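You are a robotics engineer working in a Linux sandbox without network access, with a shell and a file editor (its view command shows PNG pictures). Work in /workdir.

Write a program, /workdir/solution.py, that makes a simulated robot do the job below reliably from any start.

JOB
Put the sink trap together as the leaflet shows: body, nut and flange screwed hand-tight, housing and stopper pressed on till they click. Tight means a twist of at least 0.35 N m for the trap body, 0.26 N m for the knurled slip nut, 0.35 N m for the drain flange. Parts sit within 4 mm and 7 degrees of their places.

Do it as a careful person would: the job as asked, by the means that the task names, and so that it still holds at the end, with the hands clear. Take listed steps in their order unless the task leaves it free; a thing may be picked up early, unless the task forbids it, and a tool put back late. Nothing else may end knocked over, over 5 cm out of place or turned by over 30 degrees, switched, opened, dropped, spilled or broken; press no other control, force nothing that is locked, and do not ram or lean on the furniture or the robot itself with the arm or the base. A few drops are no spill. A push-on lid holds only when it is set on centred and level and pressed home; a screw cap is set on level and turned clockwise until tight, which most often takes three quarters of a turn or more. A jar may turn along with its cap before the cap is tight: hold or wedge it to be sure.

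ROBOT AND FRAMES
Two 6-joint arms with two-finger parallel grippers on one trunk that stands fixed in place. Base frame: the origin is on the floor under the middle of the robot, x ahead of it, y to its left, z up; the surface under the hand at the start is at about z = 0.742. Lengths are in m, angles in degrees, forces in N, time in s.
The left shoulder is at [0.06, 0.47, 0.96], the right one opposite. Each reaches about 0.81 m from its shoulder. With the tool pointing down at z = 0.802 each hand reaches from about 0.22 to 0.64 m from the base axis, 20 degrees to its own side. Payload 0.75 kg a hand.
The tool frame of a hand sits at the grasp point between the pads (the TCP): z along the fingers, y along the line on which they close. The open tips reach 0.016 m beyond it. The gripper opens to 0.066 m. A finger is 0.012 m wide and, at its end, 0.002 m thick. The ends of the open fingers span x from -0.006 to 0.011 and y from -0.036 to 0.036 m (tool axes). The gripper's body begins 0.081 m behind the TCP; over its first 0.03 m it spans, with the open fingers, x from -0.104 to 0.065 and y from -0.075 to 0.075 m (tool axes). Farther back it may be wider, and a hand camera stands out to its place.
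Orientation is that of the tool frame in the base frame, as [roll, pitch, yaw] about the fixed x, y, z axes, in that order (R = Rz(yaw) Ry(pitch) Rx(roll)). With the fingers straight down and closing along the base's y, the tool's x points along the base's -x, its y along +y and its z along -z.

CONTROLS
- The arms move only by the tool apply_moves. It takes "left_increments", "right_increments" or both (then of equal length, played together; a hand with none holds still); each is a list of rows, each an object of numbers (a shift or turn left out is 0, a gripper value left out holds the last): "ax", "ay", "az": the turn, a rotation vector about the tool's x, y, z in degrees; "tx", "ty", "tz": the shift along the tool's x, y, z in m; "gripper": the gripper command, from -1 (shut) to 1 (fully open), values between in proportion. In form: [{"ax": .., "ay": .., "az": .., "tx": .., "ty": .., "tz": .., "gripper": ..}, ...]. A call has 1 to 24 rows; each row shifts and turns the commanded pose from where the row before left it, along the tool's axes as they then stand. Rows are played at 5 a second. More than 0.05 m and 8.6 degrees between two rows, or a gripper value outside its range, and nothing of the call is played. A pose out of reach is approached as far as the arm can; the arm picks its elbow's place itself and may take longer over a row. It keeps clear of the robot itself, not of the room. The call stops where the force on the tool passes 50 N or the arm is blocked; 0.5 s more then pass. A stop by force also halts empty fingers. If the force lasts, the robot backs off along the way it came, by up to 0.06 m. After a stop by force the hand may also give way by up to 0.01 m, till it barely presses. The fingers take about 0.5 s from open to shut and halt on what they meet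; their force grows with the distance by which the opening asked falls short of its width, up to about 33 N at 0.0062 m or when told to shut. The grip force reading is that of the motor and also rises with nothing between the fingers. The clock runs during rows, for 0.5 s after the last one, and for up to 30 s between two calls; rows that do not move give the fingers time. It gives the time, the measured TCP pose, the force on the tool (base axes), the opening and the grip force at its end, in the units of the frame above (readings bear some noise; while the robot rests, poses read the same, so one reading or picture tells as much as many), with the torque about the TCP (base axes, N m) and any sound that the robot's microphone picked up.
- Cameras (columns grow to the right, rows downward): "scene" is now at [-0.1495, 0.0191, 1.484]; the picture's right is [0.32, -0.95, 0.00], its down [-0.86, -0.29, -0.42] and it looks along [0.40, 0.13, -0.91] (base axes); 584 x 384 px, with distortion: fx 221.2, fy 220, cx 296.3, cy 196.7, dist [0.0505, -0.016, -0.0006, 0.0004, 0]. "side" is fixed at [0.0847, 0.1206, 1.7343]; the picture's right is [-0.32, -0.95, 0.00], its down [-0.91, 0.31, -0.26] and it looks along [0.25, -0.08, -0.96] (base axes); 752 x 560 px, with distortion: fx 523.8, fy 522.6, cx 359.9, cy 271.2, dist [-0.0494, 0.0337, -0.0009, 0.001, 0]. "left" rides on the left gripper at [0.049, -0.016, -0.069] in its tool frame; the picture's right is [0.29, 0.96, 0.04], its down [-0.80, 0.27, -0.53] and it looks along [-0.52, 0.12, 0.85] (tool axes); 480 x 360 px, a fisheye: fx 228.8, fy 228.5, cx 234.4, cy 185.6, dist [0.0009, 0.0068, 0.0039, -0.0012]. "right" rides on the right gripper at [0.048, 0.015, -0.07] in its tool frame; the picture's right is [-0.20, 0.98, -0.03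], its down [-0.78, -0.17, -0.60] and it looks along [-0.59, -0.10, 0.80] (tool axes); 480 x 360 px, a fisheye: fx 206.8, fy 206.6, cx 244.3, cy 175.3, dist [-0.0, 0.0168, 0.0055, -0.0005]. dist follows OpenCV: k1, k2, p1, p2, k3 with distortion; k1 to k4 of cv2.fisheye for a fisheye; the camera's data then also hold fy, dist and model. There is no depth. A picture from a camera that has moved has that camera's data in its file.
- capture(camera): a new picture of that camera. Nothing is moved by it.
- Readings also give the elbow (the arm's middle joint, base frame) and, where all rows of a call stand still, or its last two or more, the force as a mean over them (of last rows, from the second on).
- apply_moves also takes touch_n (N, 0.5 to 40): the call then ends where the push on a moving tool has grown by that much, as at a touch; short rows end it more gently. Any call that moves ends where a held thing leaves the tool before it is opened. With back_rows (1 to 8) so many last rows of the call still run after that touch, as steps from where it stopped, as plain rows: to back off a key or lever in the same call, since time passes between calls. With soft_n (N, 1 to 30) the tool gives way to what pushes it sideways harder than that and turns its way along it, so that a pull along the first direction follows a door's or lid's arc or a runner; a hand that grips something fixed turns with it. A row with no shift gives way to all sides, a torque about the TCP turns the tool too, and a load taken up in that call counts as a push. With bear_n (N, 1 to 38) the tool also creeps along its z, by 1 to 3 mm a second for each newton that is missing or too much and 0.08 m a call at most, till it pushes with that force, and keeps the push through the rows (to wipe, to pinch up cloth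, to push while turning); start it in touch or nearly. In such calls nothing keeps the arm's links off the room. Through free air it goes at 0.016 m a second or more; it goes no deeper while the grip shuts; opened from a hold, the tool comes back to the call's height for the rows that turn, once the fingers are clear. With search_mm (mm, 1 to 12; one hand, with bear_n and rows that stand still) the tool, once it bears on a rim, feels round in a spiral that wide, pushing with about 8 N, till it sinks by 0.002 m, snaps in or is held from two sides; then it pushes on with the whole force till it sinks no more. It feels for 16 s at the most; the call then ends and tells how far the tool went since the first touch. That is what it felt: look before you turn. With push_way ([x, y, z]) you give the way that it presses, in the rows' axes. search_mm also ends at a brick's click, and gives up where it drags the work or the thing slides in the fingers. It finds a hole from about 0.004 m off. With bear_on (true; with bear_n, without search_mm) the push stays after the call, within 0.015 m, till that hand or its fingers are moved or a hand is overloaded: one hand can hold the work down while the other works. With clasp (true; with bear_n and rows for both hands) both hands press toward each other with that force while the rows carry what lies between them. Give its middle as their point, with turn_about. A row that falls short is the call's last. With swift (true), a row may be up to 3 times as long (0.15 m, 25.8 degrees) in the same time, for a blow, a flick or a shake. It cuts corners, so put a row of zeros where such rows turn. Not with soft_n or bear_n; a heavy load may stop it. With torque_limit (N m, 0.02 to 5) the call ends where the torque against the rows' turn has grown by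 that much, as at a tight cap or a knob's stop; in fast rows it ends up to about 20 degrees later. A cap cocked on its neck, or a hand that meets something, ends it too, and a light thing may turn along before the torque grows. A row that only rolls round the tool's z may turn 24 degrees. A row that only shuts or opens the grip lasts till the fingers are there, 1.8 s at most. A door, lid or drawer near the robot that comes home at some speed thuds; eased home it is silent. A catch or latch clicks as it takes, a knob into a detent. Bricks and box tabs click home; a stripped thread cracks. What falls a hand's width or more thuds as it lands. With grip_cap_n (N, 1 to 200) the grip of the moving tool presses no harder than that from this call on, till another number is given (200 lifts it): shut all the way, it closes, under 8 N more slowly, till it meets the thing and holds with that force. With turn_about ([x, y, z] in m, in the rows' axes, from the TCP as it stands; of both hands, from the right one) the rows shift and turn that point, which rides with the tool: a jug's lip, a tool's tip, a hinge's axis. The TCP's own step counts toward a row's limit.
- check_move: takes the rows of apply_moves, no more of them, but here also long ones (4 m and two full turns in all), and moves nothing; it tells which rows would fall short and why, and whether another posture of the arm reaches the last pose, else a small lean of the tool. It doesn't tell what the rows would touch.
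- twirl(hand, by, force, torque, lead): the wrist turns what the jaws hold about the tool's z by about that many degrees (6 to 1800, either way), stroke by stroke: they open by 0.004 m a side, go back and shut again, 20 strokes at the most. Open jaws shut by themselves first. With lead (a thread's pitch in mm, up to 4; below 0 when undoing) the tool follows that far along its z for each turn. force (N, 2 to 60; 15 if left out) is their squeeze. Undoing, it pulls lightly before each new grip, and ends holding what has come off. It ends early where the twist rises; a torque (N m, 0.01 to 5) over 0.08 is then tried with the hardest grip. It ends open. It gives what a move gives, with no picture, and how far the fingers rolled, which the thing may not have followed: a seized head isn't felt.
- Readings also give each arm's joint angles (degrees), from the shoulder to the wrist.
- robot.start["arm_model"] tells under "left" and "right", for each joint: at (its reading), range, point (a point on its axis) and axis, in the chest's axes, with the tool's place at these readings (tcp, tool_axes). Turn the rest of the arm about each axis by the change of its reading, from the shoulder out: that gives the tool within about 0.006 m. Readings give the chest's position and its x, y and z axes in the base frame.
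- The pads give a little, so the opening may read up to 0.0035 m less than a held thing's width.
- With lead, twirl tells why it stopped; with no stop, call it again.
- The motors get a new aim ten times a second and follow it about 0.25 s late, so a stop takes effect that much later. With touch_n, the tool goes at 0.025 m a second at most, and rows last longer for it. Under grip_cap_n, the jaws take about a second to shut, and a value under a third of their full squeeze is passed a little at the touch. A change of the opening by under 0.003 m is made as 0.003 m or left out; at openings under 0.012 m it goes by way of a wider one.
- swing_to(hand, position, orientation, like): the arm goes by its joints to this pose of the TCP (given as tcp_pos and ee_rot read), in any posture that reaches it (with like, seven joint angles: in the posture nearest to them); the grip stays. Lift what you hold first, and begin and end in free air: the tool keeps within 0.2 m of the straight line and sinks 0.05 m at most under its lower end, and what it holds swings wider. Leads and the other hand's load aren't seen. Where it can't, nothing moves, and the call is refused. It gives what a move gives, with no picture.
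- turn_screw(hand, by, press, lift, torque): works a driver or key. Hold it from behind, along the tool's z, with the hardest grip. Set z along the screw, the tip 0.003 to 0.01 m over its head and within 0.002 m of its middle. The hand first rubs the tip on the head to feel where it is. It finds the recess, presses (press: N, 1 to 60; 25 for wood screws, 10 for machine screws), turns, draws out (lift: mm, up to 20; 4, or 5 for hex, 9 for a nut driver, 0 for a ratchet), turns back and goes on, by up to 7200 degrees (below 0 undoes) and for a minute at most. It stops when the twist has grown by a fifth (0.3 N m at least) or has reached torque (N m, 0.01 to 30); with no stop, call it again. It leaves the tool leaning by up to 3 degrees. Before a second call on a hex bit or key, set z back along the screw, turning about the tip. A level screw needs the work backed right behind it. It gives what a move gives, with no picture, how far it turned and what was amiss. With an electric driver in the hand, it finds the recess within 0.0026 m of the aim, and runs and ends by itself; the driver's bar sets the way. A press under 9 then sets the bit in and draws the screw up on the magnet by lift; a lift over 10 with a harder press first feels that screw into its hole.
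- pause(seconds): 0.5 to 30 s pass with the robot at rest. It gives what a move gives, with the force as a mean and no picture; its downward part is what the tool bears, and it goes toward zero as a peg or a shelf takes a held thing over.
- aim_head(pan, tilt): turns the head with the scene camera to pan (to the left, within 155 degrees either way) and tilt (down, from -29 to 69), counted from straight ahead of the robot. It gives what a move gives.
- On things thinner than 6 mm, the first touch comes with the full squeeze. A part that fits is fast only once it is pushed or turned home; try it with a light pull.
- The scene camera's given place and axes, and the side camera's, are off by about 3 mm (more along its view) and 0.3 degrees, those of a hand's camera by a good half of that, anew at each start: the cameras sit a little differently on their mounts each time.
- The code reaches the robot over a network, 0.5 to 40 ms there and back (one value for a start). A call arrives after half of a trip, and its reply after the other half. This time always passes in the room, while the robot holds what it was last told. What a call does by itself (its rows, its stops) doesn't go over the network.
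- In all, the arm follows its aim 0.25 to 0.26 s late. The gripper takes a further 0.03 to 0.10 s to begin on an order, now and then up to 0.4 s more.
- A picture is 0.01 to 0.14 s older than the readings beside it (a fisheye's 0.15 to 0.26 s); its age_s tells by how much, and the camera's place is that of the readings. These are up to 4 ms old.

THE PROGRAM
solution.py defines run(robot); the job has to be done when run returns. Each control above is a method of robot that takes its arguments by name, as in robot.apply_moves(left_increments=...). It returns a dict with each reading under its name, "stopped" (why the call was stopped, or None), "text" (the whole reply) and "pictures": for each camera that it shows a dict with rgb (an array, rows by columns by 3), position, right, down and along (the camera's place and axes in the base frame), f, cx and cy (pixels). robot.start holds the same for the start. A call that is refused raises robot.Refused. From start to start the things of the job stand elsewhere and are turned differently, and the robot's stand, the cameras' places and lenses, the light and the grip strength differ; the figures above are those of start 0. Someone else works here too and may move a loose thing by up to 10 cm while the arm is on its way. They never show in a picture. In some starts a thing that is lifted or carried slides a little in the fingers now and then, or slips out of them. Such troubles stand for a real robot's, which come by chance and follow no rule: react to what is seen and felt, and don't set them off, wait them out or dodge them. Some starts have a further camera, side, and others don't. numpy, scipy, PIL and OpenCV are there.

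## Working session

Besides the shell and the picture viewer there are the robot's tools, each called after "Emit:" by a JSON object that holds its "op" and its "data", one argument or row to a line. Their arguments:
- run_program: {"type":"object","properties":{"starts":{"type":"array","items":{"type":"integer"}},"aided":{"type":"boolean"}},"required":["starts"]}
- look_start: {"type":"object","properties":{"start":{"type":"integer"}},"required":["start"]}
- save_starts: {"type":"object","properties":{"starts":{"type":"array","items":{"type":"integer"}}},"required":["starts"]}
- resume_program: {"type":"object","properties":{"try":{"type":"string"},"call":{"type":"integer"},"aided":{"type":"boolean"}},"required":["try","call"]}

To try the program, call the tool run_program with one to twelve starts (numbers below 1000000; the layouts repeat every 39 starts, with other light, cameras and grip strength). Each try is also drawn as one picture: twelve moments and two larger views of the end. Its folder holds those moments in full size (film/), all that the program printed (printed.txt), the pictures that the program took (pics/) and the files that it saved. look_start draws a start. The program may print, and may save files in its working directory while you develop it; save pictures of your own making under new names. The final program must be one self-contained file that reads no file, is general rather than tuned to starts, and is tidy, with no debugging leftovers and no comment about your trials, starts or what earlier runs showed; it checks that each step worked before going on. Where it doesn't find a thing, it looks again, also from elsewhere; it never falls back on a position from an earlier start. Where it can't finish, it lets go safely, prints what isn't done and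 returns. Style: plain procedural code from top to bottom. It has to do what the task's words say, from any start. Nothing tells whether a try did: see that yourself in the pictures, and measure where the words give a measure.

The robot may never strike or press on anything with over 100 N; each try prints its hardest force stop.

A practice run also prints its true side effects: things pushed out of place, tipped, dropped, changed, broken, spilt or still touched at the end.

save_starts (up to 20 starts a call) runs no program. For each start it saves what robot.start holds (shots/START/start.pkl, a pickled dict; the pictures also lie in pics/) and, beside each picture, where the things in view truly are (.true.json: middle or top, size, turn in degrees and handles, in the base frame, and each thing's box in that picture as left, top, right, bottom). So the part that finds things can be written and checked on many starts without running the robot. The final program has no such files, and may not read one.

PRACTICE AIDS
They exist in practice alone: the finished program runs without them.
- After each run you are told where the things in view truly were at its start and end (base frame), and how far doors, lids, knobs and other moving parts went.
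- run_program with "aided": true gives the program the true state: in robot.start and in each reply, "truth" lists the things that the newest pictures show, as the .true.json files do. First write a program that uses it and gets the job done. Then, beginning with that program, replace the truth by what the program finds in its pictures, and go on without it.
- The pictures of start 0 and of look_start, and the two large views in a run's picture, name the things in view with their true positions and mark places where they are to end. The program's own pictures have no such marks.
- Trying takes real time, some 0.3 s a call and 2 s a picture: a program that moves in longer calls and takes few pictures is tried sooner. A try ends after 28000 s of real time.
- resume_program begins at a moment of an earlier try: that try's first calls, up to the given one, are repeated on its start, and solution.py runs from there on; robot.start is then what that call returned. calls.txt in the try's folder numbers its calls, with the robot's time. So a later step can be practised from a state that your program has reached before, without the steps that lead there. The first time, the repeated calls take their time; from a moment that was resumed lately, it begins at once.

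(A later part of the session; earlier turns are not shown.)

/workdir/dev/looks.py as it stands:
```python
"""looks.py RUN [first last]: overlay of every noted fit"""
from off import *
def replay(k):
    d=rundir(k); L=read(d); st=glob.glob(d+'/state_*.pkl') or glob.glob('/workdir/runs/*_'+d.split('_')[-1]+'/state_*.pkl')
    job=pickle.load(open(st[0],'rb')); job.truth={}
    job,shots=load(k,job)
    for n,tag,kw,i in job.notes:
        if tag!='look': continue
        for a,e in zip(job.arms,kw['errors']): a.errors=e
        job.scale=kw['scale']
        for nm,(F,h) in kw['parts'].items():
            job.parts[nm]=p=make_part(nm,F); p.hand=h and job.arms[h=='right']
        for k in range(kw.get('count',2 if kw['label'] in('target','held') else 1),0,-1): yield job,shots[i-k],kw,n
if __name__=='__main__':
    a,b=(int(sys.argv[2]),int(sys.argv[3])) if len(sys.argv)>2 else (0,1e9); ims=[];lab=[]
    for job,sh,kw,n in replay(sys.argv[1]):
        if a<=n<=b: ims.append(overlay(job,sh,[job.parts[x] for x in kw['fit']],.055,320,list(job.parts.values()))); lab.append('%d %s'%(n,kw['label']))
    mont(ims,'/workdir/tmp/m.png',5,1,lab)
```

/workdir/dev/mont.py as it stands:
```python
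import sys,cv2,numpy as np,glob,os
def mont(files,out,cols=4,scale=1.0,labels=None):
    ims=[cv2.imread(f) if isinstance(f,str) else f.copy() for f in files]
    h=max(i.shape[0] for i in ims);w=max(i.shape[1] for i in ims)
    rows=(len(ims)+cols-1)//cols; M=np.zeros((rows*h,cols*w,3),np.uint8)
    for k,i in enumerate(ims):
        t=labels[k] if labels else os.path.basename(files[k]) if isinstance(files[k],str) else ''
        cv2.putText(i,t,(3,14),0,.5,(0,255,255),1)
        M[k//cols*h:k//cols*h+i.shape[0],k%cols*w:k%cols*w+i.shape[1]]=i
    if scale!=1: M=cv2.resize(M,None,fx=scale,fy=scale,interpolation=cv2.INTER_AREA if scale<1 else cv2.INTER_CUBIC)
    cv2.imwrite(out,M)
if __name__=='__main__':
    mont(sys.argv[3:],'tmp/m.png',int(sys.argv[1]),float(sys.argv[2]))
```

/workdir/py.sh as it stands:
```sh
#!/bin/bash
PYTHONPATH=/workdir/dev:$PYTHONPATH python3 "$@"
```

```bash
cd /workdir && grep -v ' down ' runs/032_start5/trace.txt | cut -c1-200
```

```text
88 ===== take cup right 0.0 15.0 75.0 0.73 | z 345.3 gap 66.0 F [ 1.00  0.80 -2.40] Mz 0.00 
92 fit cup x1  score 0.54 moved [-0.39  0.54 -0.04] tilt [-0.00  0.00] z -0.7 | err [ 0.15  0.22  0.12] ttilt 0 yaw -72.0
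121 shut w 52.0 | z 19.8 gap 51.2 F [-2.30 -2.30  4.27] Mz -0.01 
123 fit cup x1 held score 0.46 moved [ 0.40  0.77 -0.20] tilt [ 0.44  0.26] z 20.4 | err [ 0.65  0.81  0.45] ttilt 1 yaw -72.0
123 fit cup x1 held score 0.46 moved [ 0.44  0.86 -0.22] tilt [ 0.39  0.15] z 20.4 | err [ 0.67  0.85  0.43] ttilt 1 yaw -72.0
  true cup [ 315.00 -107.00  735.96] yaw -12.0 tilt 0 @ 135
135 ===== take strainer right 0.0 60.0 60.0 0.52 | z 75.0 gap 66.0 F [ 0.20  1.60 -2.00] Mz -0.04 
138 fit strainer x1  score 0.61 moved [-0.13 -0.34  0.02] tilt [ 0.01  0.00] z -0.7 | err [ 0.24  0.79 -0.27] ttilt 0 yaw -67.0
153 shut w 12.3 | z 39.3 gap 10.9 F [ 1.08  0.99  4.59] Mz 0.04 
155 fit strainer x1 held score 0.57 moved [ 0.30  0.25 -0.00] tilt [-0.30 -0.38] z 29.1 | err [-0.59  0.21  0.40] ttilt 0 yaw -67.0
155 fit strainer x1 held score 0.63 moved [ 0.81  0.38  0.77] tilt [-2.45 -0.92] z 29.9 | err [-1.07  0.10  1.15] ttilt 0 yaw -67.0
159 fit strainer x1 held score 0.56 moved [-0.06 -0.03  0.02] tilt [-2.81 -0.97] z 71.0 | err [-1.32  0.54  1.27] ttilt 15 yaw -71.0
159 fit strainer x1 held score 0.57 moved [ 3.47  1.17  2.37] tilt [-15.57  -5.03] z 73.4 | err [-3.86 -0.37  2.02] ttilt 15 yaw -71.0
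159 fit cup x1  score 0.48 moved [-0.11 -0.24 -0.17] tilt [-0.00 -0.00] z -0.2 | err [ 0.05  0.23  0.63] ttilt 0 yaw -12.0
159 fit cup x1  score 0.48 moved [ 0.03  0.00 -0.16] tilt [-0.00 -0.00] z -0.3 | err [ 0.08  0.23  0.47] ttilt 0 yaw -12.0
168 fit strainer x1 held score 0.65 moved [-0.10 -0.10  0.09] tilt [-0.05 -0.08] z 55.0 | err [-1.00  0.19  1.40] ttilt 2 yaw -67.0
168 fit strainer x1 held score 0.66 moved [-0.22 -0.23  0.66] tilt [ 0.05  0.07] z 55.6 | err [-1.07  0.14  1.97] ttilt 2 yaw -67.0
181 rests 1.51 | z 48.0 gap 10.9 F [-0.20 -0.30 12.80] Mz 0.05 
  true cup [ 316.00 -108.00  735.96] yaw -12.0 tilt 0 @ 183
  true strainer [ 0.00  2.08  7.70] yaw -67.0 tilt 0 @ 183
183 ===== take gasket left 20.0 105.0 315.0 1.44 | z 348.9 gap 66.0 F [ 0.60 -0.70 -2.10] Mz -0.03 
189 fit gasket x1  score 0.45 moved [-0.02  1.15  0.10] tilt [-0.00 -0.00] z 5.9 | err [-0.42  1.91 -1.15] ttilt 0 yaw -99.0
201 shut w 3.7 | z 9.3 gap 1.9 F [-2.29  3.44  8.49] Mz 0.02 
203 fit gasket x1 held score 0.24 moved [ 1.58  0.41  0.04] tilt [-0.29 -0.10] z 31.8 | err [-3.49  4.81 -0.13] ttilt 2 yaw -109.0
203 fit gasket x1 held score 0.64 moved [ 4.51 -2.88  1.08] tilt [-1.16  0.82] z 32.9 | err [-0.58  1.54  0.91] ttilt 2 yaw -109.0
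208 fit gasket x1 held score 0.57 moved [ 0.04 -0.12 -0.85] tilt [-3.49  7.02] z 70.0 | err [-0.33  0.23  0.76] ttilt 7 yaw 80.0
208 fit gasket x1 held score 0.59 moved [ 0.04 -0.36 -1.18] tilt [-3.00  7.13] z 69.6 | err [-0.32 -0.01  0.43] ttilt 7 yaw 80.0
208 fit cup x1  score 0.47 moved [ 0.43 -0.61 -0.21] tilt [ 0.00 -0.00] z -0.6 | err [-0.49  0.62  0.26] ttilt 0 yaw -12.0
208 fit cup x1  score 0.48 moved [ 0.03 -0.05 -0.15] tilt [ 0.00 -0.00] z -0.7 | err [-0.46  0.58  0.11] ttilt 0 yaw -12.0
224 fit gasket x1 held score 0.55 moved [ 0.09 -0.01 -0.34] tilt [-6.76 -4.49] z 55.8 | err [ 0.70  0.30  0.94] ttilt 9 yaw 100.0
224 fit gasket x1 held score 0.57 moved [ 0.19 -0.20 -0.73] tilt [-6.39 -4.18] z 55.4 | err [ 0.81  0.11  0.56] ttilt 9 yaw 100.0
232 rests 4.11 | z 57.4 gap 1.9 F [ 1.10 -1.20  1.80] Mz 0.06 
237 fit gasket x1 held score 0.61 moved [ 0.06 -0.17 -0.28] tilt [-4.63  6.90] z 73.5 | err [ 0.39 -0.48  0.06] ttilt 8 yaw 80.0
237 fit gasket x1 held score 0.62 moved [ 0.05 -0.25 -0.41] tilt [-4.41  6.92] z 73.4 | err [ 0.39 -0.56 -0.06] ttilt 8 yaw 80.0
237 fit cup x1  score 0.51 moved [ 0.19 -0.08 -0.07] tilt [ 0.00 -0.00] z -0.8 | err [-0.27  0.50  0.04] ttilt 0 yaw -12.0
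237 fit cup x1  score 0.51 moved [ 0.01 -0.01 -0.05] tilt [ 0.00 -0.00] z -0.8 | err [-0.26  0.48 -0.01] ttilt 0 yaw -12.0
259 fit gasket x1 held score 0.60 moved [ 0.04 -0.01 -0.23] tilt [-6.00 -4.83] z 56.6 | err [ 0.85 -0.19  0.69] ttilt 9 yaw 100.0
259 fit gasket x1 held score 0.61 moved [ 0.08 -0.11 -0.44] tilt [-5.70 -4.69] z 56.4 | err [ 0.89 -0.28  0.49] ttilt 9 yaw 100.0
265 rests 7.67 | z 60.7 gap 1.9 F [-0.70 -0.80  1.00] Mz 0.05 
270 fit gasket x1 held score 0.59 moved [-0.03 -0.04 -0.14] tilt [-4.77  6.10] z 70.9 | err [-0.09 -0.54 -0.01] ttilt 7 yaw 80.0
270 fit gasket x1 held score 0.59 moved [-0.03 -0.07 -0.19] tilt [-4.67  6.10] z 70.9 | err [-0.09 -0.57 -0.07] ttilt 7 yaw 80.0
270 fit cup x1  score 0.50 moved [ 0.05  0.03 -0.05] tilt [ 0.00 -0.00] z -0.9 | err [-0.21  0.51 -0.05] ttilt 0 yaw -12.0
270 fit cup x1  score 0.50 moved [ 0.01 -0.01 -0.04] tilt [ 0.00 -0.00] z -0.9 | err [-0.20  0.50 -0.09] ttilt 0 yaw -12.0
299 fit gasket x1 held score 0.58 moved [ 0.09 -0.03 -0.10] tilt [-6.03 -4.80] z 55.0 | err [ 0.86  0.51  0.11] ttilt 9 yaw 100.0
299 fit gasket x1 held score 0.57 moved [ 0.12 -0.08 -0.20] tilt [-5.94 -4.71] z 54.9 | err [ 0.89  0.46  0.02] ttilt 9 yaw 100.0
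306 rests 5.1 | z 58.0 gap 1.9 F [ 0.00 -1.90  2.40] Mz 0.04 
311 fit gasket x1 held score 0.60 moved [-0.18  0.15  0.44] tilt [-3.05  6.50] z 71.4 | err [ 0.24 -0.58  0.49] ttilt 7 yaw 80.0
311 fit gasket x1 held score 0.60 moved [-0.18  0.26  0.56] tilt [-3.14  6.42] z 71.5 | err [ 0.23 -0.48  0.62] ttilt 7 yaw 80.0
311 fit cup x1  score 0.51 moved [-0.05  0.22 -0.02] tilt [ 0.00 -0.00] z -0.9 | err [-0.25  0.72 -0.11] ttilt 0 yaw -12.0
311 fit cup x1  score 0.51 moved [ 0.00 -0.00 -0.02] tilt [ 0.00 -0.00] z -1.0 | err [-0.25  0.72 -0.13] ttilt 0 yaw -12.0
327 fit gasket x1 held score 0.56 moved [ 0.06 -0.00 -0.10] tilt [-6.41 -4.99] z 54.5 | err [ 0.98  0.28 -0.34] ttilt 9 yaw 100.0
327 fit gasket x1 held score 0.48 moved [ 0.17  0.11 -1.34] tilt [-5.12 -7.53] z 53.2 | err [ 1.12  0.34 -1.59] ttilt 9 yaw 100.0
335 rests 1.84 | z 54.7 gap 1.9 F [-0.50 -1.80  0.70] Mz 0.05 
345 fit cup x1  score 0.49 moved [ 0.19 -0.11 -0.02] tilt [-0.00  0.00] z -1.0 | err [ 0.94 -0.39 -0.15] ttilt 0 yaw -12.0
345 fit cup x1  score 0.49 moved [-0.04  0.04 -0.01] tilt [-0.00 -0.00] z -1.0 | err [ 0.90 -0.35 -0.16] ttilt 0 yaw -12.0
369 reached 38.7 | z 42.6 gap 45.1 F [-1.40 -3.00 17.70] Mz -0.05 
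369 ring felt 0.92 | z 42.6 gap 45.1 F [-1.40 -3.00 17.70] Mz -0.05 
  true cup [ 316.00 -107.00  735.96] yaw -13.0 tilt 0 @ 370
  true strainer [ 0.00  1.04  7.70] yaw -67.0 tilt 0 @ 370
  true gasket [  0.00   1.04  40.08] yaw 100.0 tilt 1 @ 370
370 ===== take body right 0.0 15.0 60.0 0.39 | z 87.1 gap 44.9 F [ 0.30 -0.80 -2.90] Mz 0.04 
374 fit body x1  score 0.38 moved [-0.02  0.61 -0.05] tilt [ 0.01 -0.01] z -0.6 | err [-0.59 -0.15  0.13] ttilt 0 yaw 32.0
388 shut w 38.5 | z 44.3 gap 35.9 F [-1.45 -0.35  1.92] Mz 0.03 
390 fit body x1 held score 0.39 moved [-0.25  0.22 -0.17] tilt [ 0.22  0.18] z 22.5 | err [ 0.20  0.04  0.39] ttilt 0 yaw 32.0
390 fit body x1 held score 0.41 moved [ 0.15 -0.91 -0.41] tilt [-0.07  1.73] z 22.2 | err [ 0.47 -0.36  0.13] ttilt 0 yaw 32.0
394 fit body x1 held score 0.43 moved [ 0.25  0.37 -0.61] tilt [ -8.06 -11.55] z 69.9 | err [-0.50  0.57  0.73] ttilt 15 yaw 72.0
394 fit body x1 held score 0.43 moved [ 0.02  0.46 -0.61] tilt [ -7.79 -11.68] z 69.9 | err [-0.61  0.59  0.74] ttilt 15 yaw 72.0
394 fit cup x1  score 0.46 moved [-0.44  1.35 -0.07] tilt [-0.00  0.00] z -1.1 | err [-0.54  1.00 -0.23] ttilt 0 yaw -13.0
394 fit cup x1  score 0.47 moved [ 0.02  0.07 -0.07] tilt [-0.00  0.00] z -1.2 | err [-0.52  1.07 -0.31] ttilt 0 yaw -13.0
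417 fit body x1 held score 0.45 moved [-0.20 -0.12 -0.04] tilt [ 0.35  0.11] z 54.7 | err [ 0.38  1.36 -0.60] ttilt 0 yaw 77.0
417 fit body x1 held score 0.46 moved [-0.28 -0.10 -0.06] tilt [ 0.45  0.11] z 54.7 | err [ 0.35  1.37 -0.62] ttilt 0 yaw 77.0
423 rests -0.81 | z 93.0 gap 35.9 F [-1.90 -2.40  6.20] Mz 0.02 
430 fit body x1  score 0.39 moved [ 0.14 -0.32 -0.12] tilt [ 0.00  0.00] z 47.9 | err [ 0.05 -0.04 -0.13] ttilt 0 yaw 77.0
430 fit body x1  score 0.41 moved [-0.02 -0.00 -1.00] tilt [ 0.00  0.00] z 46.9 | err [ 0.03 -0.04 -1.13] ttilt 0 yaw 77.0
443 reached 84.6 | z 92.1 gap 45.1 F [ 0.80 -0.60 11.40] Mz -0.06 
444 shut w 38.5 | z 92.0 gap 35.7 F [-0.36 -0.91  7.88] Mz -0.05 
445 bear 8 | z 91.8 gap 35.7 F [-1.24 -0.95 13.83] Mz -0.02 
446 roll -128.62 0.64 [ 321.34 -107.32] | z 91.7 gap 35.9 F [-0.40 -1.30 16.70] Mz 0.06 
447 roll -96.38 0.4 [ 321.16 -108.55] | z 91.8 gap 35.9 F [-0.50 -2.40 18.40] Mz 0.05 
448 roll -64.45 0.47 [ 319.90 -109.24] | z 91.1 gap 35.9 F [-2.30 -3.70 18.90] Mz 0.10 
449 roll -32.62 0.64 [ 318.89 -109.17] | z 91.4 gap 35.7 F [-3.40 -4.80 17.50] Mz 0.09 
450 roll -0.58 0.6 [ 317.38 -108.08] | z 91.1 gap 35.7 F [-3.90 -3.80 17.00] Mz 0.06 
451 roll 31.75 0.27 [ 316.56 -106.28] | z 91.2 gap 35.7 F [-3.70 -2.00 13.80] Mz 0.00 
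452 roll 63.44 0.58 [ 315.82 -104.57] | z 90.7 gap 35.7 F [-1.50 -0.30 11.60] Mz 0.04 
453 roll 95.11 0.9 [ 316.67 -103.64] | z 90.6 gap 35.7 F [-0.40  1.70 12.30] Mz 0.08 
454 roll 127.59 0.42 [ 319.40 -105.10] | z 90.4 gap 35.7 F [-0.20  0.80  9.10] Mz 0.04 
455 roll 159.5 0.51 [ 321.46 -105.83] | z 90.4 gap 35.7 F [  1.70   3.30  10.50] Mz 0.05 
456 bear 0 | z 90.5 gap 35.7 F [ 0.76  1.15 -1.25] Mz -0.01 
464 fit body x2  score 0.32 moved [-0.07 -4.87 -0.02] tilt [ 0.00  0.00] z 45.1 | err [ 0.55 -1.52 -0.86] ttilt 0 yaw 121.0
464 fit body x1  score 0.33 moved [-0.00  0.00 -0.13] tilt [ 0.00  0.00] z 45.0 | err [ 0.55 -1.52 -0.98] ttilt 0 yaw 121.0
479 reached 84.6 | z 90.0 gap 44.7 F [-2.90 -2.40  6.40] Mz 0.04 
480 shut w 38.5 | z 90.5 gap 36.2 F [-2.32 -1.73  7.71] Mz 0.05 
481 bear 8 | z 90.2 gap 36.2 F [-1.29 -2.09 15.72] Mz 0.05 
482 roll -129.49 0.6 [ 321.78 -107.79] | z 90.1 gap 36.0 F [  0.90   2.00  17.00] Mz 0.00 
483 roll -97.38 0.49 [ 321.79 -107.79] | z 89.9 gap 36.0 F [-0.20  0.10 12.50] Mz 0.09 
484 roll -65.0 0.11 [ 321.89 -107.88] | z 89.6 gap 36.0 F [-0.90 -0.50 13.90] Mz 0.03 
485 roll -33.57 0.68 [ 322.08 -107.99] | z 89.4 gap 36.0 F [ 0.00 -0.60 13.70] Mz 0.07 
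486 roll -1.46 0.57 [ 322.00 -108.18] | z 89.3 gap 36.0 F [  1.20   3.40  13.10] Mz 0.12 
487 roll 30.24 0.88 [ 321.80 -108.28] | z 89.1 gap 36.0 F [-0.30 -0.70 13.60] Mz 0.11 
488 roll 62.52 0.59 [ 321.69 -108.29] | z 89.2 gap 36.0 F [  0.90   1.10  10.80] Mz 0.11 
489 roll 94.9 0.21 [ 321.69 -108.08] | z 89.0 gap 36.0 F [  0.80   0.50  13.90] Mz 0.04 
490 roll 126.83 0.28 [ 321.87 -107.89] | z 88.8 gap 36.0 F [  0.40   0.60  14.70] Mz 0.09 
491 roll 158.31 0.8 [ 321.96 -108.09] | z 88.7 gap 36.0 F [  0.40   2.20  10.50] Mz 0.03 
492 bear 0 | z 89.0 gap 36.0 F [ 1.24  1.69 -0.64] Mz 0.01 
500 fit body x2  score 0.36 moved [-0.29 -0.43 -0.03] tilt [ 0.00  0.00] z 43.2 | err [ 0.71 -0.28 -0.72] ttilt 0 yaw 159.0
500 fit body x1  score 0.38 moved [-0.09  0.22 -0.28] tilt [ 0.00  0.00] z 42.9 | err [ 0.62 -0.07 -1.00] ttilt 0 yaw 159.0
522 reached 84.6 | z 88.4 gap 44.0 F [-0.20 -1.00 13.20] Mz -0.02 
523 shut w 38.5 | z 88.4 gap 36.7 F [ 0.58 -0.88 12.36] Mz -0.01 
524 bear 8 | z 88.4 gap 36.7 F [ 0.11 -0.06 14.94] Mz 0.01 
525 roll -128.58 0.6 [ 323.01 -107.43] | z 88.4 gap 36.7 F [-0.60 -0.60 14.00] Mz 0.04 
526 roll -96.29 0.32 [ 322.93 -107.85] | z 88.2 gap 36.9 F [-3.50 -2.50 18.20] Mz 0.02 
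527 roll -64.3 0.32 [ 322.92 -108.08] | z 87.9 gap 36.9 F [-2.10 -2.40 18.20] Mz 0.03 
528 roll -32.28 0.3 [ 322.41 -107.88] | z 87.8 gap 36.7 F [-2.40 -2.20 16.40] Mz 0.06 
529 roll -0.58 0.6 [ 321.72 -107.56] | z 87.7 gap 36.7 F [-2.10 -2.90 16.80] Mz 0.02 
530 roll 31.64 0.38 [ 321.21 -107.14] | z 87.5 gap 36.7 F [-1.90 -2.20 16.40] Mz 0.06 
531 roll 63.63 0.39 [ 321.22 -106.35] | z 87.3 gap 36.7 F [-1.40  0.20 14.40] Mz 0.11 
532 roll 95.7 0.32 [ 321.39 -105.85] | z 87.2 gap 36.7 F [  0.40   0.90  15.40] Mz 0.11 
533 roll 127.71 0.31 [ 321.50 -105.81] | z 86.9 gap 36.7 F [  0.60   0.30  12.90] Mz 0.04 
534 roll 159.91 0.11 [ 322.64 -105.44] | z 86.9 gap 36.7 F [  0.60   1.60  15.80] Mz 0.04 
535 bear 0 | z 87.1 gap 36.7 F [-1.74 -1.85  1.91] Mz 0.01 
543 fit body x2  score 0.39 moved [-0.16 -0.67  0.01] tilt [ 0.00  0.00] z 41.4 | err [ 0.87  0.22 -1.40] ttilt 0 yaw -161.0
543 fit body x1  score 0.40 moved [-0.06 -0.04  0.11] tilt [ 0.00  0.00] z 41.5 | err [ 0.82  0.18 -1.29] ttilt 0 yaw -161.0
565 reached 84.6 | z 87.2 gap 45.1 F [-1.00 -1.80 10.20] Mz 0.00 
566 shut w 38.5 | z 87.3 gap 35.7 F [-0.51 -0.90  8.98] Mz -0.02 
567 bear 8 | z 87.2 gap 35.7 F [  0.29   1.38  16.51] Mz -0.03 
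568 roll -128.68 0.3 [ 325.17 -107.72] | z 87.4 gap 35.9 F [-0.80 -0.40 14.80] Mz 0.10 
569 roll -96.71 0.33 [ 324.80 -108.66] | z 87.2 gap 35.9 F [-0.70 -2.80 15.80] Mz 0.08 
570 roll -64.82 0.44 [ 323.79 -108.28] | z 86.8 gap 35.9 F [-1.90 -3.10 18.40] Mz 0.09 
571 roll -32.57 0.2 [ 323.29 -107.78] | z 86.4 gap 35.9 F [-1.00 -1.50 17.90] Mz 0.06 
572 roll -1.38 1.01 [ 324.04 -106.85] | z 86.0 gap 35.9 F [-0.70 -2.10 15.60] Mz 0.12 
573 roll 30.79 0.83 [ 331.36 -110.09] | z 86.6 gap 35.9 F [ 1.50 -2.00 16.40] Mz 0.14 
574 bear 12 | z 86.4 gap 35.9 F [-0.13  0.26 19.55] Mz 0.01 
575 bear 16 | z 86.4 gap 35.9 F [  0.56   1.29  23.54] Mz 0.06 
576 bear 20 | z 86.5 gap 35.9 F [  0.20   0.09  27.50] Mz 0.01 
577 bear 24 | z 86.3 gap 35.9 F [  0.06   0.07  32.62] Mz 0.07 
578 bear 28 | z 86.4 gap 35.9 F [  1.07   2.03  37.33] Mz 0.06 
579 bear 32 | z 86.3 gap 35.7 F [  1.02   0.65  40.90] Mz 0.10 
580 tighten 31.5 1.09 | z 86.3 gap 35.7 F [-0.10 -1.40 43.10] Mz 0.15 
581 tighten 32.5 1.6 | z 86.3 gap 35.7 F [  2.20   2.20  43.50] Mz 0.29 
582 tighten 33.8 1.79 | z 86.3 gap 35.7 F [  2.30   1.20  45.40] Mz 0.31 
583 tighten 35.49 1.61 | z 86.3 gap 35.7 F [  2.30   1.60  48.90] Mz 0.31 
584 tighten 36.89 1.71 | z 86.0 gap 35.7 F [  2.90   1.00  45.20] Mz 0.32 
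FAILED body the right arm was stopped: stopped in row 1 (right hand): the force on the tool passed its limit at 52 N (the readings are from after the stop); the commanded pose is now the measured one
  true cup [ 333.00 -107.00  735.96] yaw -90.0 tilt 1 @ 587
  true strainer [ 1.04  0.00  8.74] yaw -143.0 tilt 1 @ 587
  true gasket [  1.04   0.00  40.08] yaw 23.0 tilt 1 @ 587
  true body [-0.50 -0.84 42.66] yaw 3.0 tilt 1 @ 587
  true pipe [238.86 214.97  -0.08] yaw 41.0 tilt 0 @ 587
  true washer [  58.16  285.59    7.42] yaw -112.0 tilt 0 @ 587
  true nut [ -71.66 -116.31   -1.69] yaw -146.0 tilt 11 @ 587
  true housing [ 214.97 -155.78    0.27] yaw 100.0 tilt 0 @ 587
  true seal [  55.04  208.74    7.96] yaw 92.0 tilt 0 @ 587
  true flange [   1.04 -104.89   -0.08] yaw -24.0 tilt 0 @ 587
  true stopper [ 155.78 -297.01   -4.69] yaw 84.0 tilt 0 @ 587
```

```bash
cd /workdir && grep -v ' down ' runs/032_start10/trace.txt | cut -c1-200; tail -32 runs/032_start10/trace.txt | head -20 | cut -c1-200
```

```text
88 ===== take cup left 0.0 330.0 270.0 0.68 | z 311.8 gap 66.0 F [ 0.90 -0.50 -1.50] Mz -0.03 
91 fit cup x1  score 0.57 moved [ 0.96  0.62 -0.08] tilt [ 0.02  0.00] z -1.4 | err [ 0.77  0.39 -0.08] ttilt 0 yaw -33.0
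109 shut w 56.4 | z 20.8 gap 55.7 F [ 0.99 -0.22  4.78] Mz 0.03 
111 fit cup x1 held score 0.57 moved [ 0.39  0.06 -0.26] tilt [ 0.69 -0.14] z 22.0 | err [ 1.39  0.37 -0.70] ttilt 0 yaw -33.0
111 fit cup x1 held score 0.56 moved [ 0.36 -0.02 -0.26] tilt [ 0.73 -0.04] z 22.0 | err [ 1.38  0.34 -0.71] ttilt 0 yaw -33.0
  true cup [ 356.00   55.00  743.87] yaw -94.0 tilt 0 @ 124
124 ===== take strainer left 0.0 345.0 285.0 0.45 | z 75.3 gap 65.7 F [ 0.90 -1.40 -2.80] Mz 0.01 
127 fit strainer x1  score 0.58 moved [ 0.55  0.86  0.03] tilt [ 0.00 -0.00] z -2.2 | err [ 0.55  0.85 -1.21] ttilt 0 yaw 159.0
143 shut w 13.4 | z 39.7 gap 12.1 F [-0.82  0.48  1.08] Mz 0.00 
145 fit strainer x1 held score 0.45 moved [ 0.77  0.16  0.08] tilt [-0.26  0.26] z 23.8 | err [ 0.20  0.48 -2.08] ttilt 1 yaw 159.0
145 fit strainer x1 held score 0.48 moved [ 0.68 -0.03  0.88] tilt [-0.67  1.27] z 24.6 | err [-0.10  0.81 -1.29] ttilt 1 yaw 159.0
149 fit strainer x1 held score 0.44 moved [ 0.10  0.12  0.17] tilt [-8.66 12.72] z 75.6 | err [ 2.87 -1.07  2.57] ttilt 44 yaw 116.0
149 fit strainer x1 held score 0.46 moved [-0.59  0.26  1.53] tilt [-7.72 13.77] z 76.9 | err [ 2.37  0.07  3.38] ttilt 44 yaw 116.0
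149 fit cup x1  score 0.55 moved [ 0.21  1.64  0.20] tilt [ 0.00  0.00] z 0.2 | err [ 1.90 -0.71  1.55] ttilt 0 yaw -94.0
149 fit cup x1  score 0.55 moved [-0.04  0.04  0.16] tilt [ 0.00  0.00] z 0.3 | err [ 1.86 -0.67  1.71] ttilt 0 yaw -94.0
161 fit strainer x1 held score 0.50 moved [ 0.10  0.13  0.16] tilt [-0.64  0.37] z 56.1 | err [ 2.00 -1.59  0.60] ttilt 1 yaw 99.0
161 fit strainer x1 held score 0.53 moved [ 0.02  0.43  2.39] tilt [-0.75  1.81] z 58.2 | err [ 1.86 -0.56  2.81] ttilt 1 yaw 99.0
181 rests -0.67 | z 48.8 gap 12.1 F [ 0.10 -0.90  8.40] Mz 0.00 
  true cup [ 356.00   55.00  743.87] yaw -95.0 tilt 0 @ 183
  true strainer [ 0.00  0.96  8.89] yaw 98.0 tilt 0 @ 183
183 ===== take gasket left 0.0 330.0 285.0 0.61 | z 84.6 gap 27.1 F [ 0.10  0.20 -2.80] Mz -0.01 
187 fit gasket x1  score 0.54 moved [ 1.51  0.84  0.10] tilt [ 0.00 -0.00] z 5.7 | err [-0.75  0.65 -0.28] ttilt 0 yaw 89.0
200 shut w 4.0 | z 5.7 gap 3.1 F [-2.95 -0.88 10.42] Mz 0.10 
202 fit gasket x1 held score 0.73 moved [-0.17 -1.82  0.24] tilt [ 1.00  1.61] z 28.3 | err [-0.44  0.37 -0.72] ttilt 0 yaw 90.0
202 fit gasket x1 held score 0.73 moved [-0.18 -1.71  0.55] tilt [ 0.72  1.34] z 28.6 | err [-0.45  0.47 -0.40] ttilt 0 yaw 90.0
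207 fit gasket x1 held score 0.75 moved [ 0.06  0.01 -0.02] tilt [-15.13  24.49] z 83.1 | err [ 2.09 -0.81  1.47] ttilt 30 yaw 61.0
207 fit gasket x1 held score 0.75 moved [ 0.06 -0.00 -0.04] tilt [-15.09  24.49] z 83.1 | err [ 2.09 -0.82  1.46] ttilt 30 yaw 61.0
207 fit cup x1  score 0.59 moved [-0.96  0.33 -0.34] tilt [ 0.00 -0.00] z 0.0 | err [ 0.90 -0.34  1.36] ttilt 0 yaw -95.0
207 fit cup x1  score 0.59 moved [ 0.03 -0.04 -0.23] tilt [ 0.00 -0.00] z -0.2 | err [ 0.93 -0.38  1.14] ttilt 0 yaw -95.0
217 fit gasket x1 held score 0.53 moved [ 0.08 -0.03  0.06] tilt [-7.23 -2.59] z 58.1 | err [ 1.70 -1.70  0.44] ttilt 10 yaw 46.0
217 fit gasket x1 held score 0.52 moved [ 0.09 -0.01  0.10] tilt [-7.14 -2.78] z 58.2 | err [ 1.71 -1.69  0.48] ttilt 10 yaw 46.0
224 rests -0.44 | z 51.3 gap 3.1 F [ 0.30 -1.80  9.40] Mz 0.02 
231 fit cup x1  score 0.49 moved [-0.51 -1.33 -0.10] tilt [ 0.00  0.00] z -0.3 | err [ 0.42 -1.71  1.04] ttilt 0 yaw -95.0
231 fit cup x1  score 0.49 moved [ 0.03  0.00 -0.09] tilt [ 0.00  0.00] z -0.4 | err [ 0.46 -1.71  0.94] ttilt 0 yaw -95.0
253 reached 38.7 | z 51.6 gap 49.0 F [ 0.10  0.50  7.70] Mz 0.04 
253 ring felt 9.3 | z 51.6 gap 49.0 F [ 0.10  0.50  7.70] Mz 0.04 
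FAILED gasket the gasket isn't felt in its seat
  true cup [ 356.00   55.00  743.87] yaw -95.0 tilt 0 @ 256
  true strainer [ 0.00  0.96  8.89] yaw 98.0 tilt 0 @ 256
  true gasket [  0.00   0.00  45.58] yaw 46.0 tilt 11 @ 256
  true body [162.45 -18.33  -0.08] yaw -31.0 tilt 0 @ 256
  true pipe [ 9.58 89.12 -0.00] yaw 126.0 tilt 0 @ 256
  true washer [  32.58  268.32    7.67] yaw 71.0 tilt 0 @ 256
  true nut [-31.62 -90.08  -0.25] yaw -92.0 tilt 0 @ 256
  true housing [227.11 102.54  -0.21] yaw -59.0 tilt 0 @ 256
  true seal [  48.87  184.95    8.13] yaw 93.0 tilt 0 @ 256
  true flange [ 242.45 -140.87    0.17] yaw -86.0 tilt 0 @ 256
  true stopper [  -5.75 -174.41    1.54] yaw -105.0 tilt 0 @ 256
236   down want 2.0 miss [ 0.26 -0.14  6.07] push 0.4 | z 71.1 gap 49.0 F [ 3.00 -4.50 -0.30] Mz 0.03 
237   down want 2.0 miss [ 0.09 -0.13  5.27] push 1.6 | z 70.3 gap 49.0 F [ 3.10 -4.80 -1.00] Mz 0.00 
238   down want 2.0 miss [ 0.01 -0.14  4.27] push 1.3 | z 69.4 gap 49.0 F [ 2.80 -4.20 -1.60] Mz 0.01 
239   down want 2.0 miss [ 0.37 -0.67  4.06] push 3.1 | z 69.2 gap 49.0 F [ 2.00 -4.10  0.00] Mz 0.05 
240   down want 2.0 miss [ 0.27 -0.44  3.07] push 4.1 | z 68.2 gap 49.0 F [ 1.70 -3.40  0.50] Mz 0.02 
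241   down want 2.0 miss [ 0.12 -0.09  2.26] push 5.3 | z 67.4 gap 49.0 F [ 2.50 -3.30 -0.50] Mz -0.01 
242   down want 2.0 miss [ 0.37 -0.49  1.84] push 6.9 | z 67.0 gap 49.0 F [ 1.40 -1.80  0.90] Mz 0.06 
243   down want 1.8 miss [ 0.28 -0.47  0.67] push 3.8 | z 65.9 gap 49.0 F [ 0.70 -2.70 -0.30] Mz 0.01 
244   down want 2.0 miss [ 0.10 -0.14 27.39] push 0.3 | z 64.6 gap 49.0 F [ 1.60 -2.70  0.90] Mz 0.00 
245   down want 2.0 miss [ 0.33 -0.58 27.30] push 2.2 | z 64.5 gap 49.0 F [ 1.50 -0.90  0.70] Mz 0.03 
246   down want 2.0 miss [ 0.17 -0.27 25.90] push 1.4 | z 63.1 gap 49.0 F [ 1.20 -1.80  1.00] Mz 0.02 
247   down want 2.0 miss [-0.33  0.17 24.11] push 0.8 | z 61.4 gap 49.0 F [-0.10 -1.70  0.90] Mz 0.04 
248   down want 2.0 miss [ 0.36 -0.60 24.29] push 3.0 | z 61.6 gap 49.0 F [ 0.10 -1.30  0.60] Mz 0.01 
249   down want 2.0 miss [-0.05  0.34 22.02] push 1.4 | z 59.4 gap 49.0 F [ 1.30 -0.30  1.30] Mz 0.00 
250   down want 2.7 miss [-0.03  0.16 19.72] push 0.9 | z 57.2 gap 49.0 F [-0.60  0.20  1.80] Mz 0.06 
251   down want 3.6 miss [-0.02  0.10 16.50] push 0.6 | z 54.1 gap 49.0 F [-0.10 -0.80  1.60] Mz 0.02 
252   down want 4.9 miss [ 0.81 -0.69 14.38] push 3.4 | z 52.1 gap 49.0 F [-0.30  0.60  4.90] Mz 0.05 
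253   down want 2.0 miss [ 2.20 -1.27 13.88] push 4.9 | z 51.6 gap 49.0 F [ 0.10  0.50  7.70] Mz 0.04 
253 reached 38.7 | z 51.6 gap 49.0 F [ 0.10  0.50  7.70] Mz 0.04 
253 ring felt 9.3 | z 51.6 gap 49.0 F [ 0.10  0.50  7.70] Mz 0.04 
```

```bash
cd /workdir && ls runs/032_start2/pics | tail -12; ls runs/032_start2/film; cat > tmp/v1.py <<'EOF'
import sys,glob,cv2
from mont import mont
ims=[]
for d in sys.argv[2:]:
    fs=sorted(glob.glob('/workdir/runs/%s/pics/*.png'%d),key=lambda f:int(f.split('/')[-1].split('_')[0]))[-int(sys.argv[1]):]
    ims+=fs
mont(ims,'/workdir/tmp/m.png',4,1)
EOF
./py.sh tmp/v1.py 4 032_start2 032_start10; cd dev; python3 looks.py 32_2 200 300; cp ../tmp/m.png ../tmp/m1.png; python3 looks.py 32_10 200 300; cp ../tmp/m.png ../tmp/m2.png
```

```text
233_left.json
233_left.png
241_left.json
241_left.png
257_right.json
257_right.png
259_right.json
259_right.png
281_left.json
281_left.png
282_right.json
282_right.png
00_0s.png
01_17s.png
02_34s.png
03_50s.png
04_69s.png
05_99s.png
06_122s.png
07_145s.png
08_170s.png
09_202s.png
10_244s.png
11_272s.png
```

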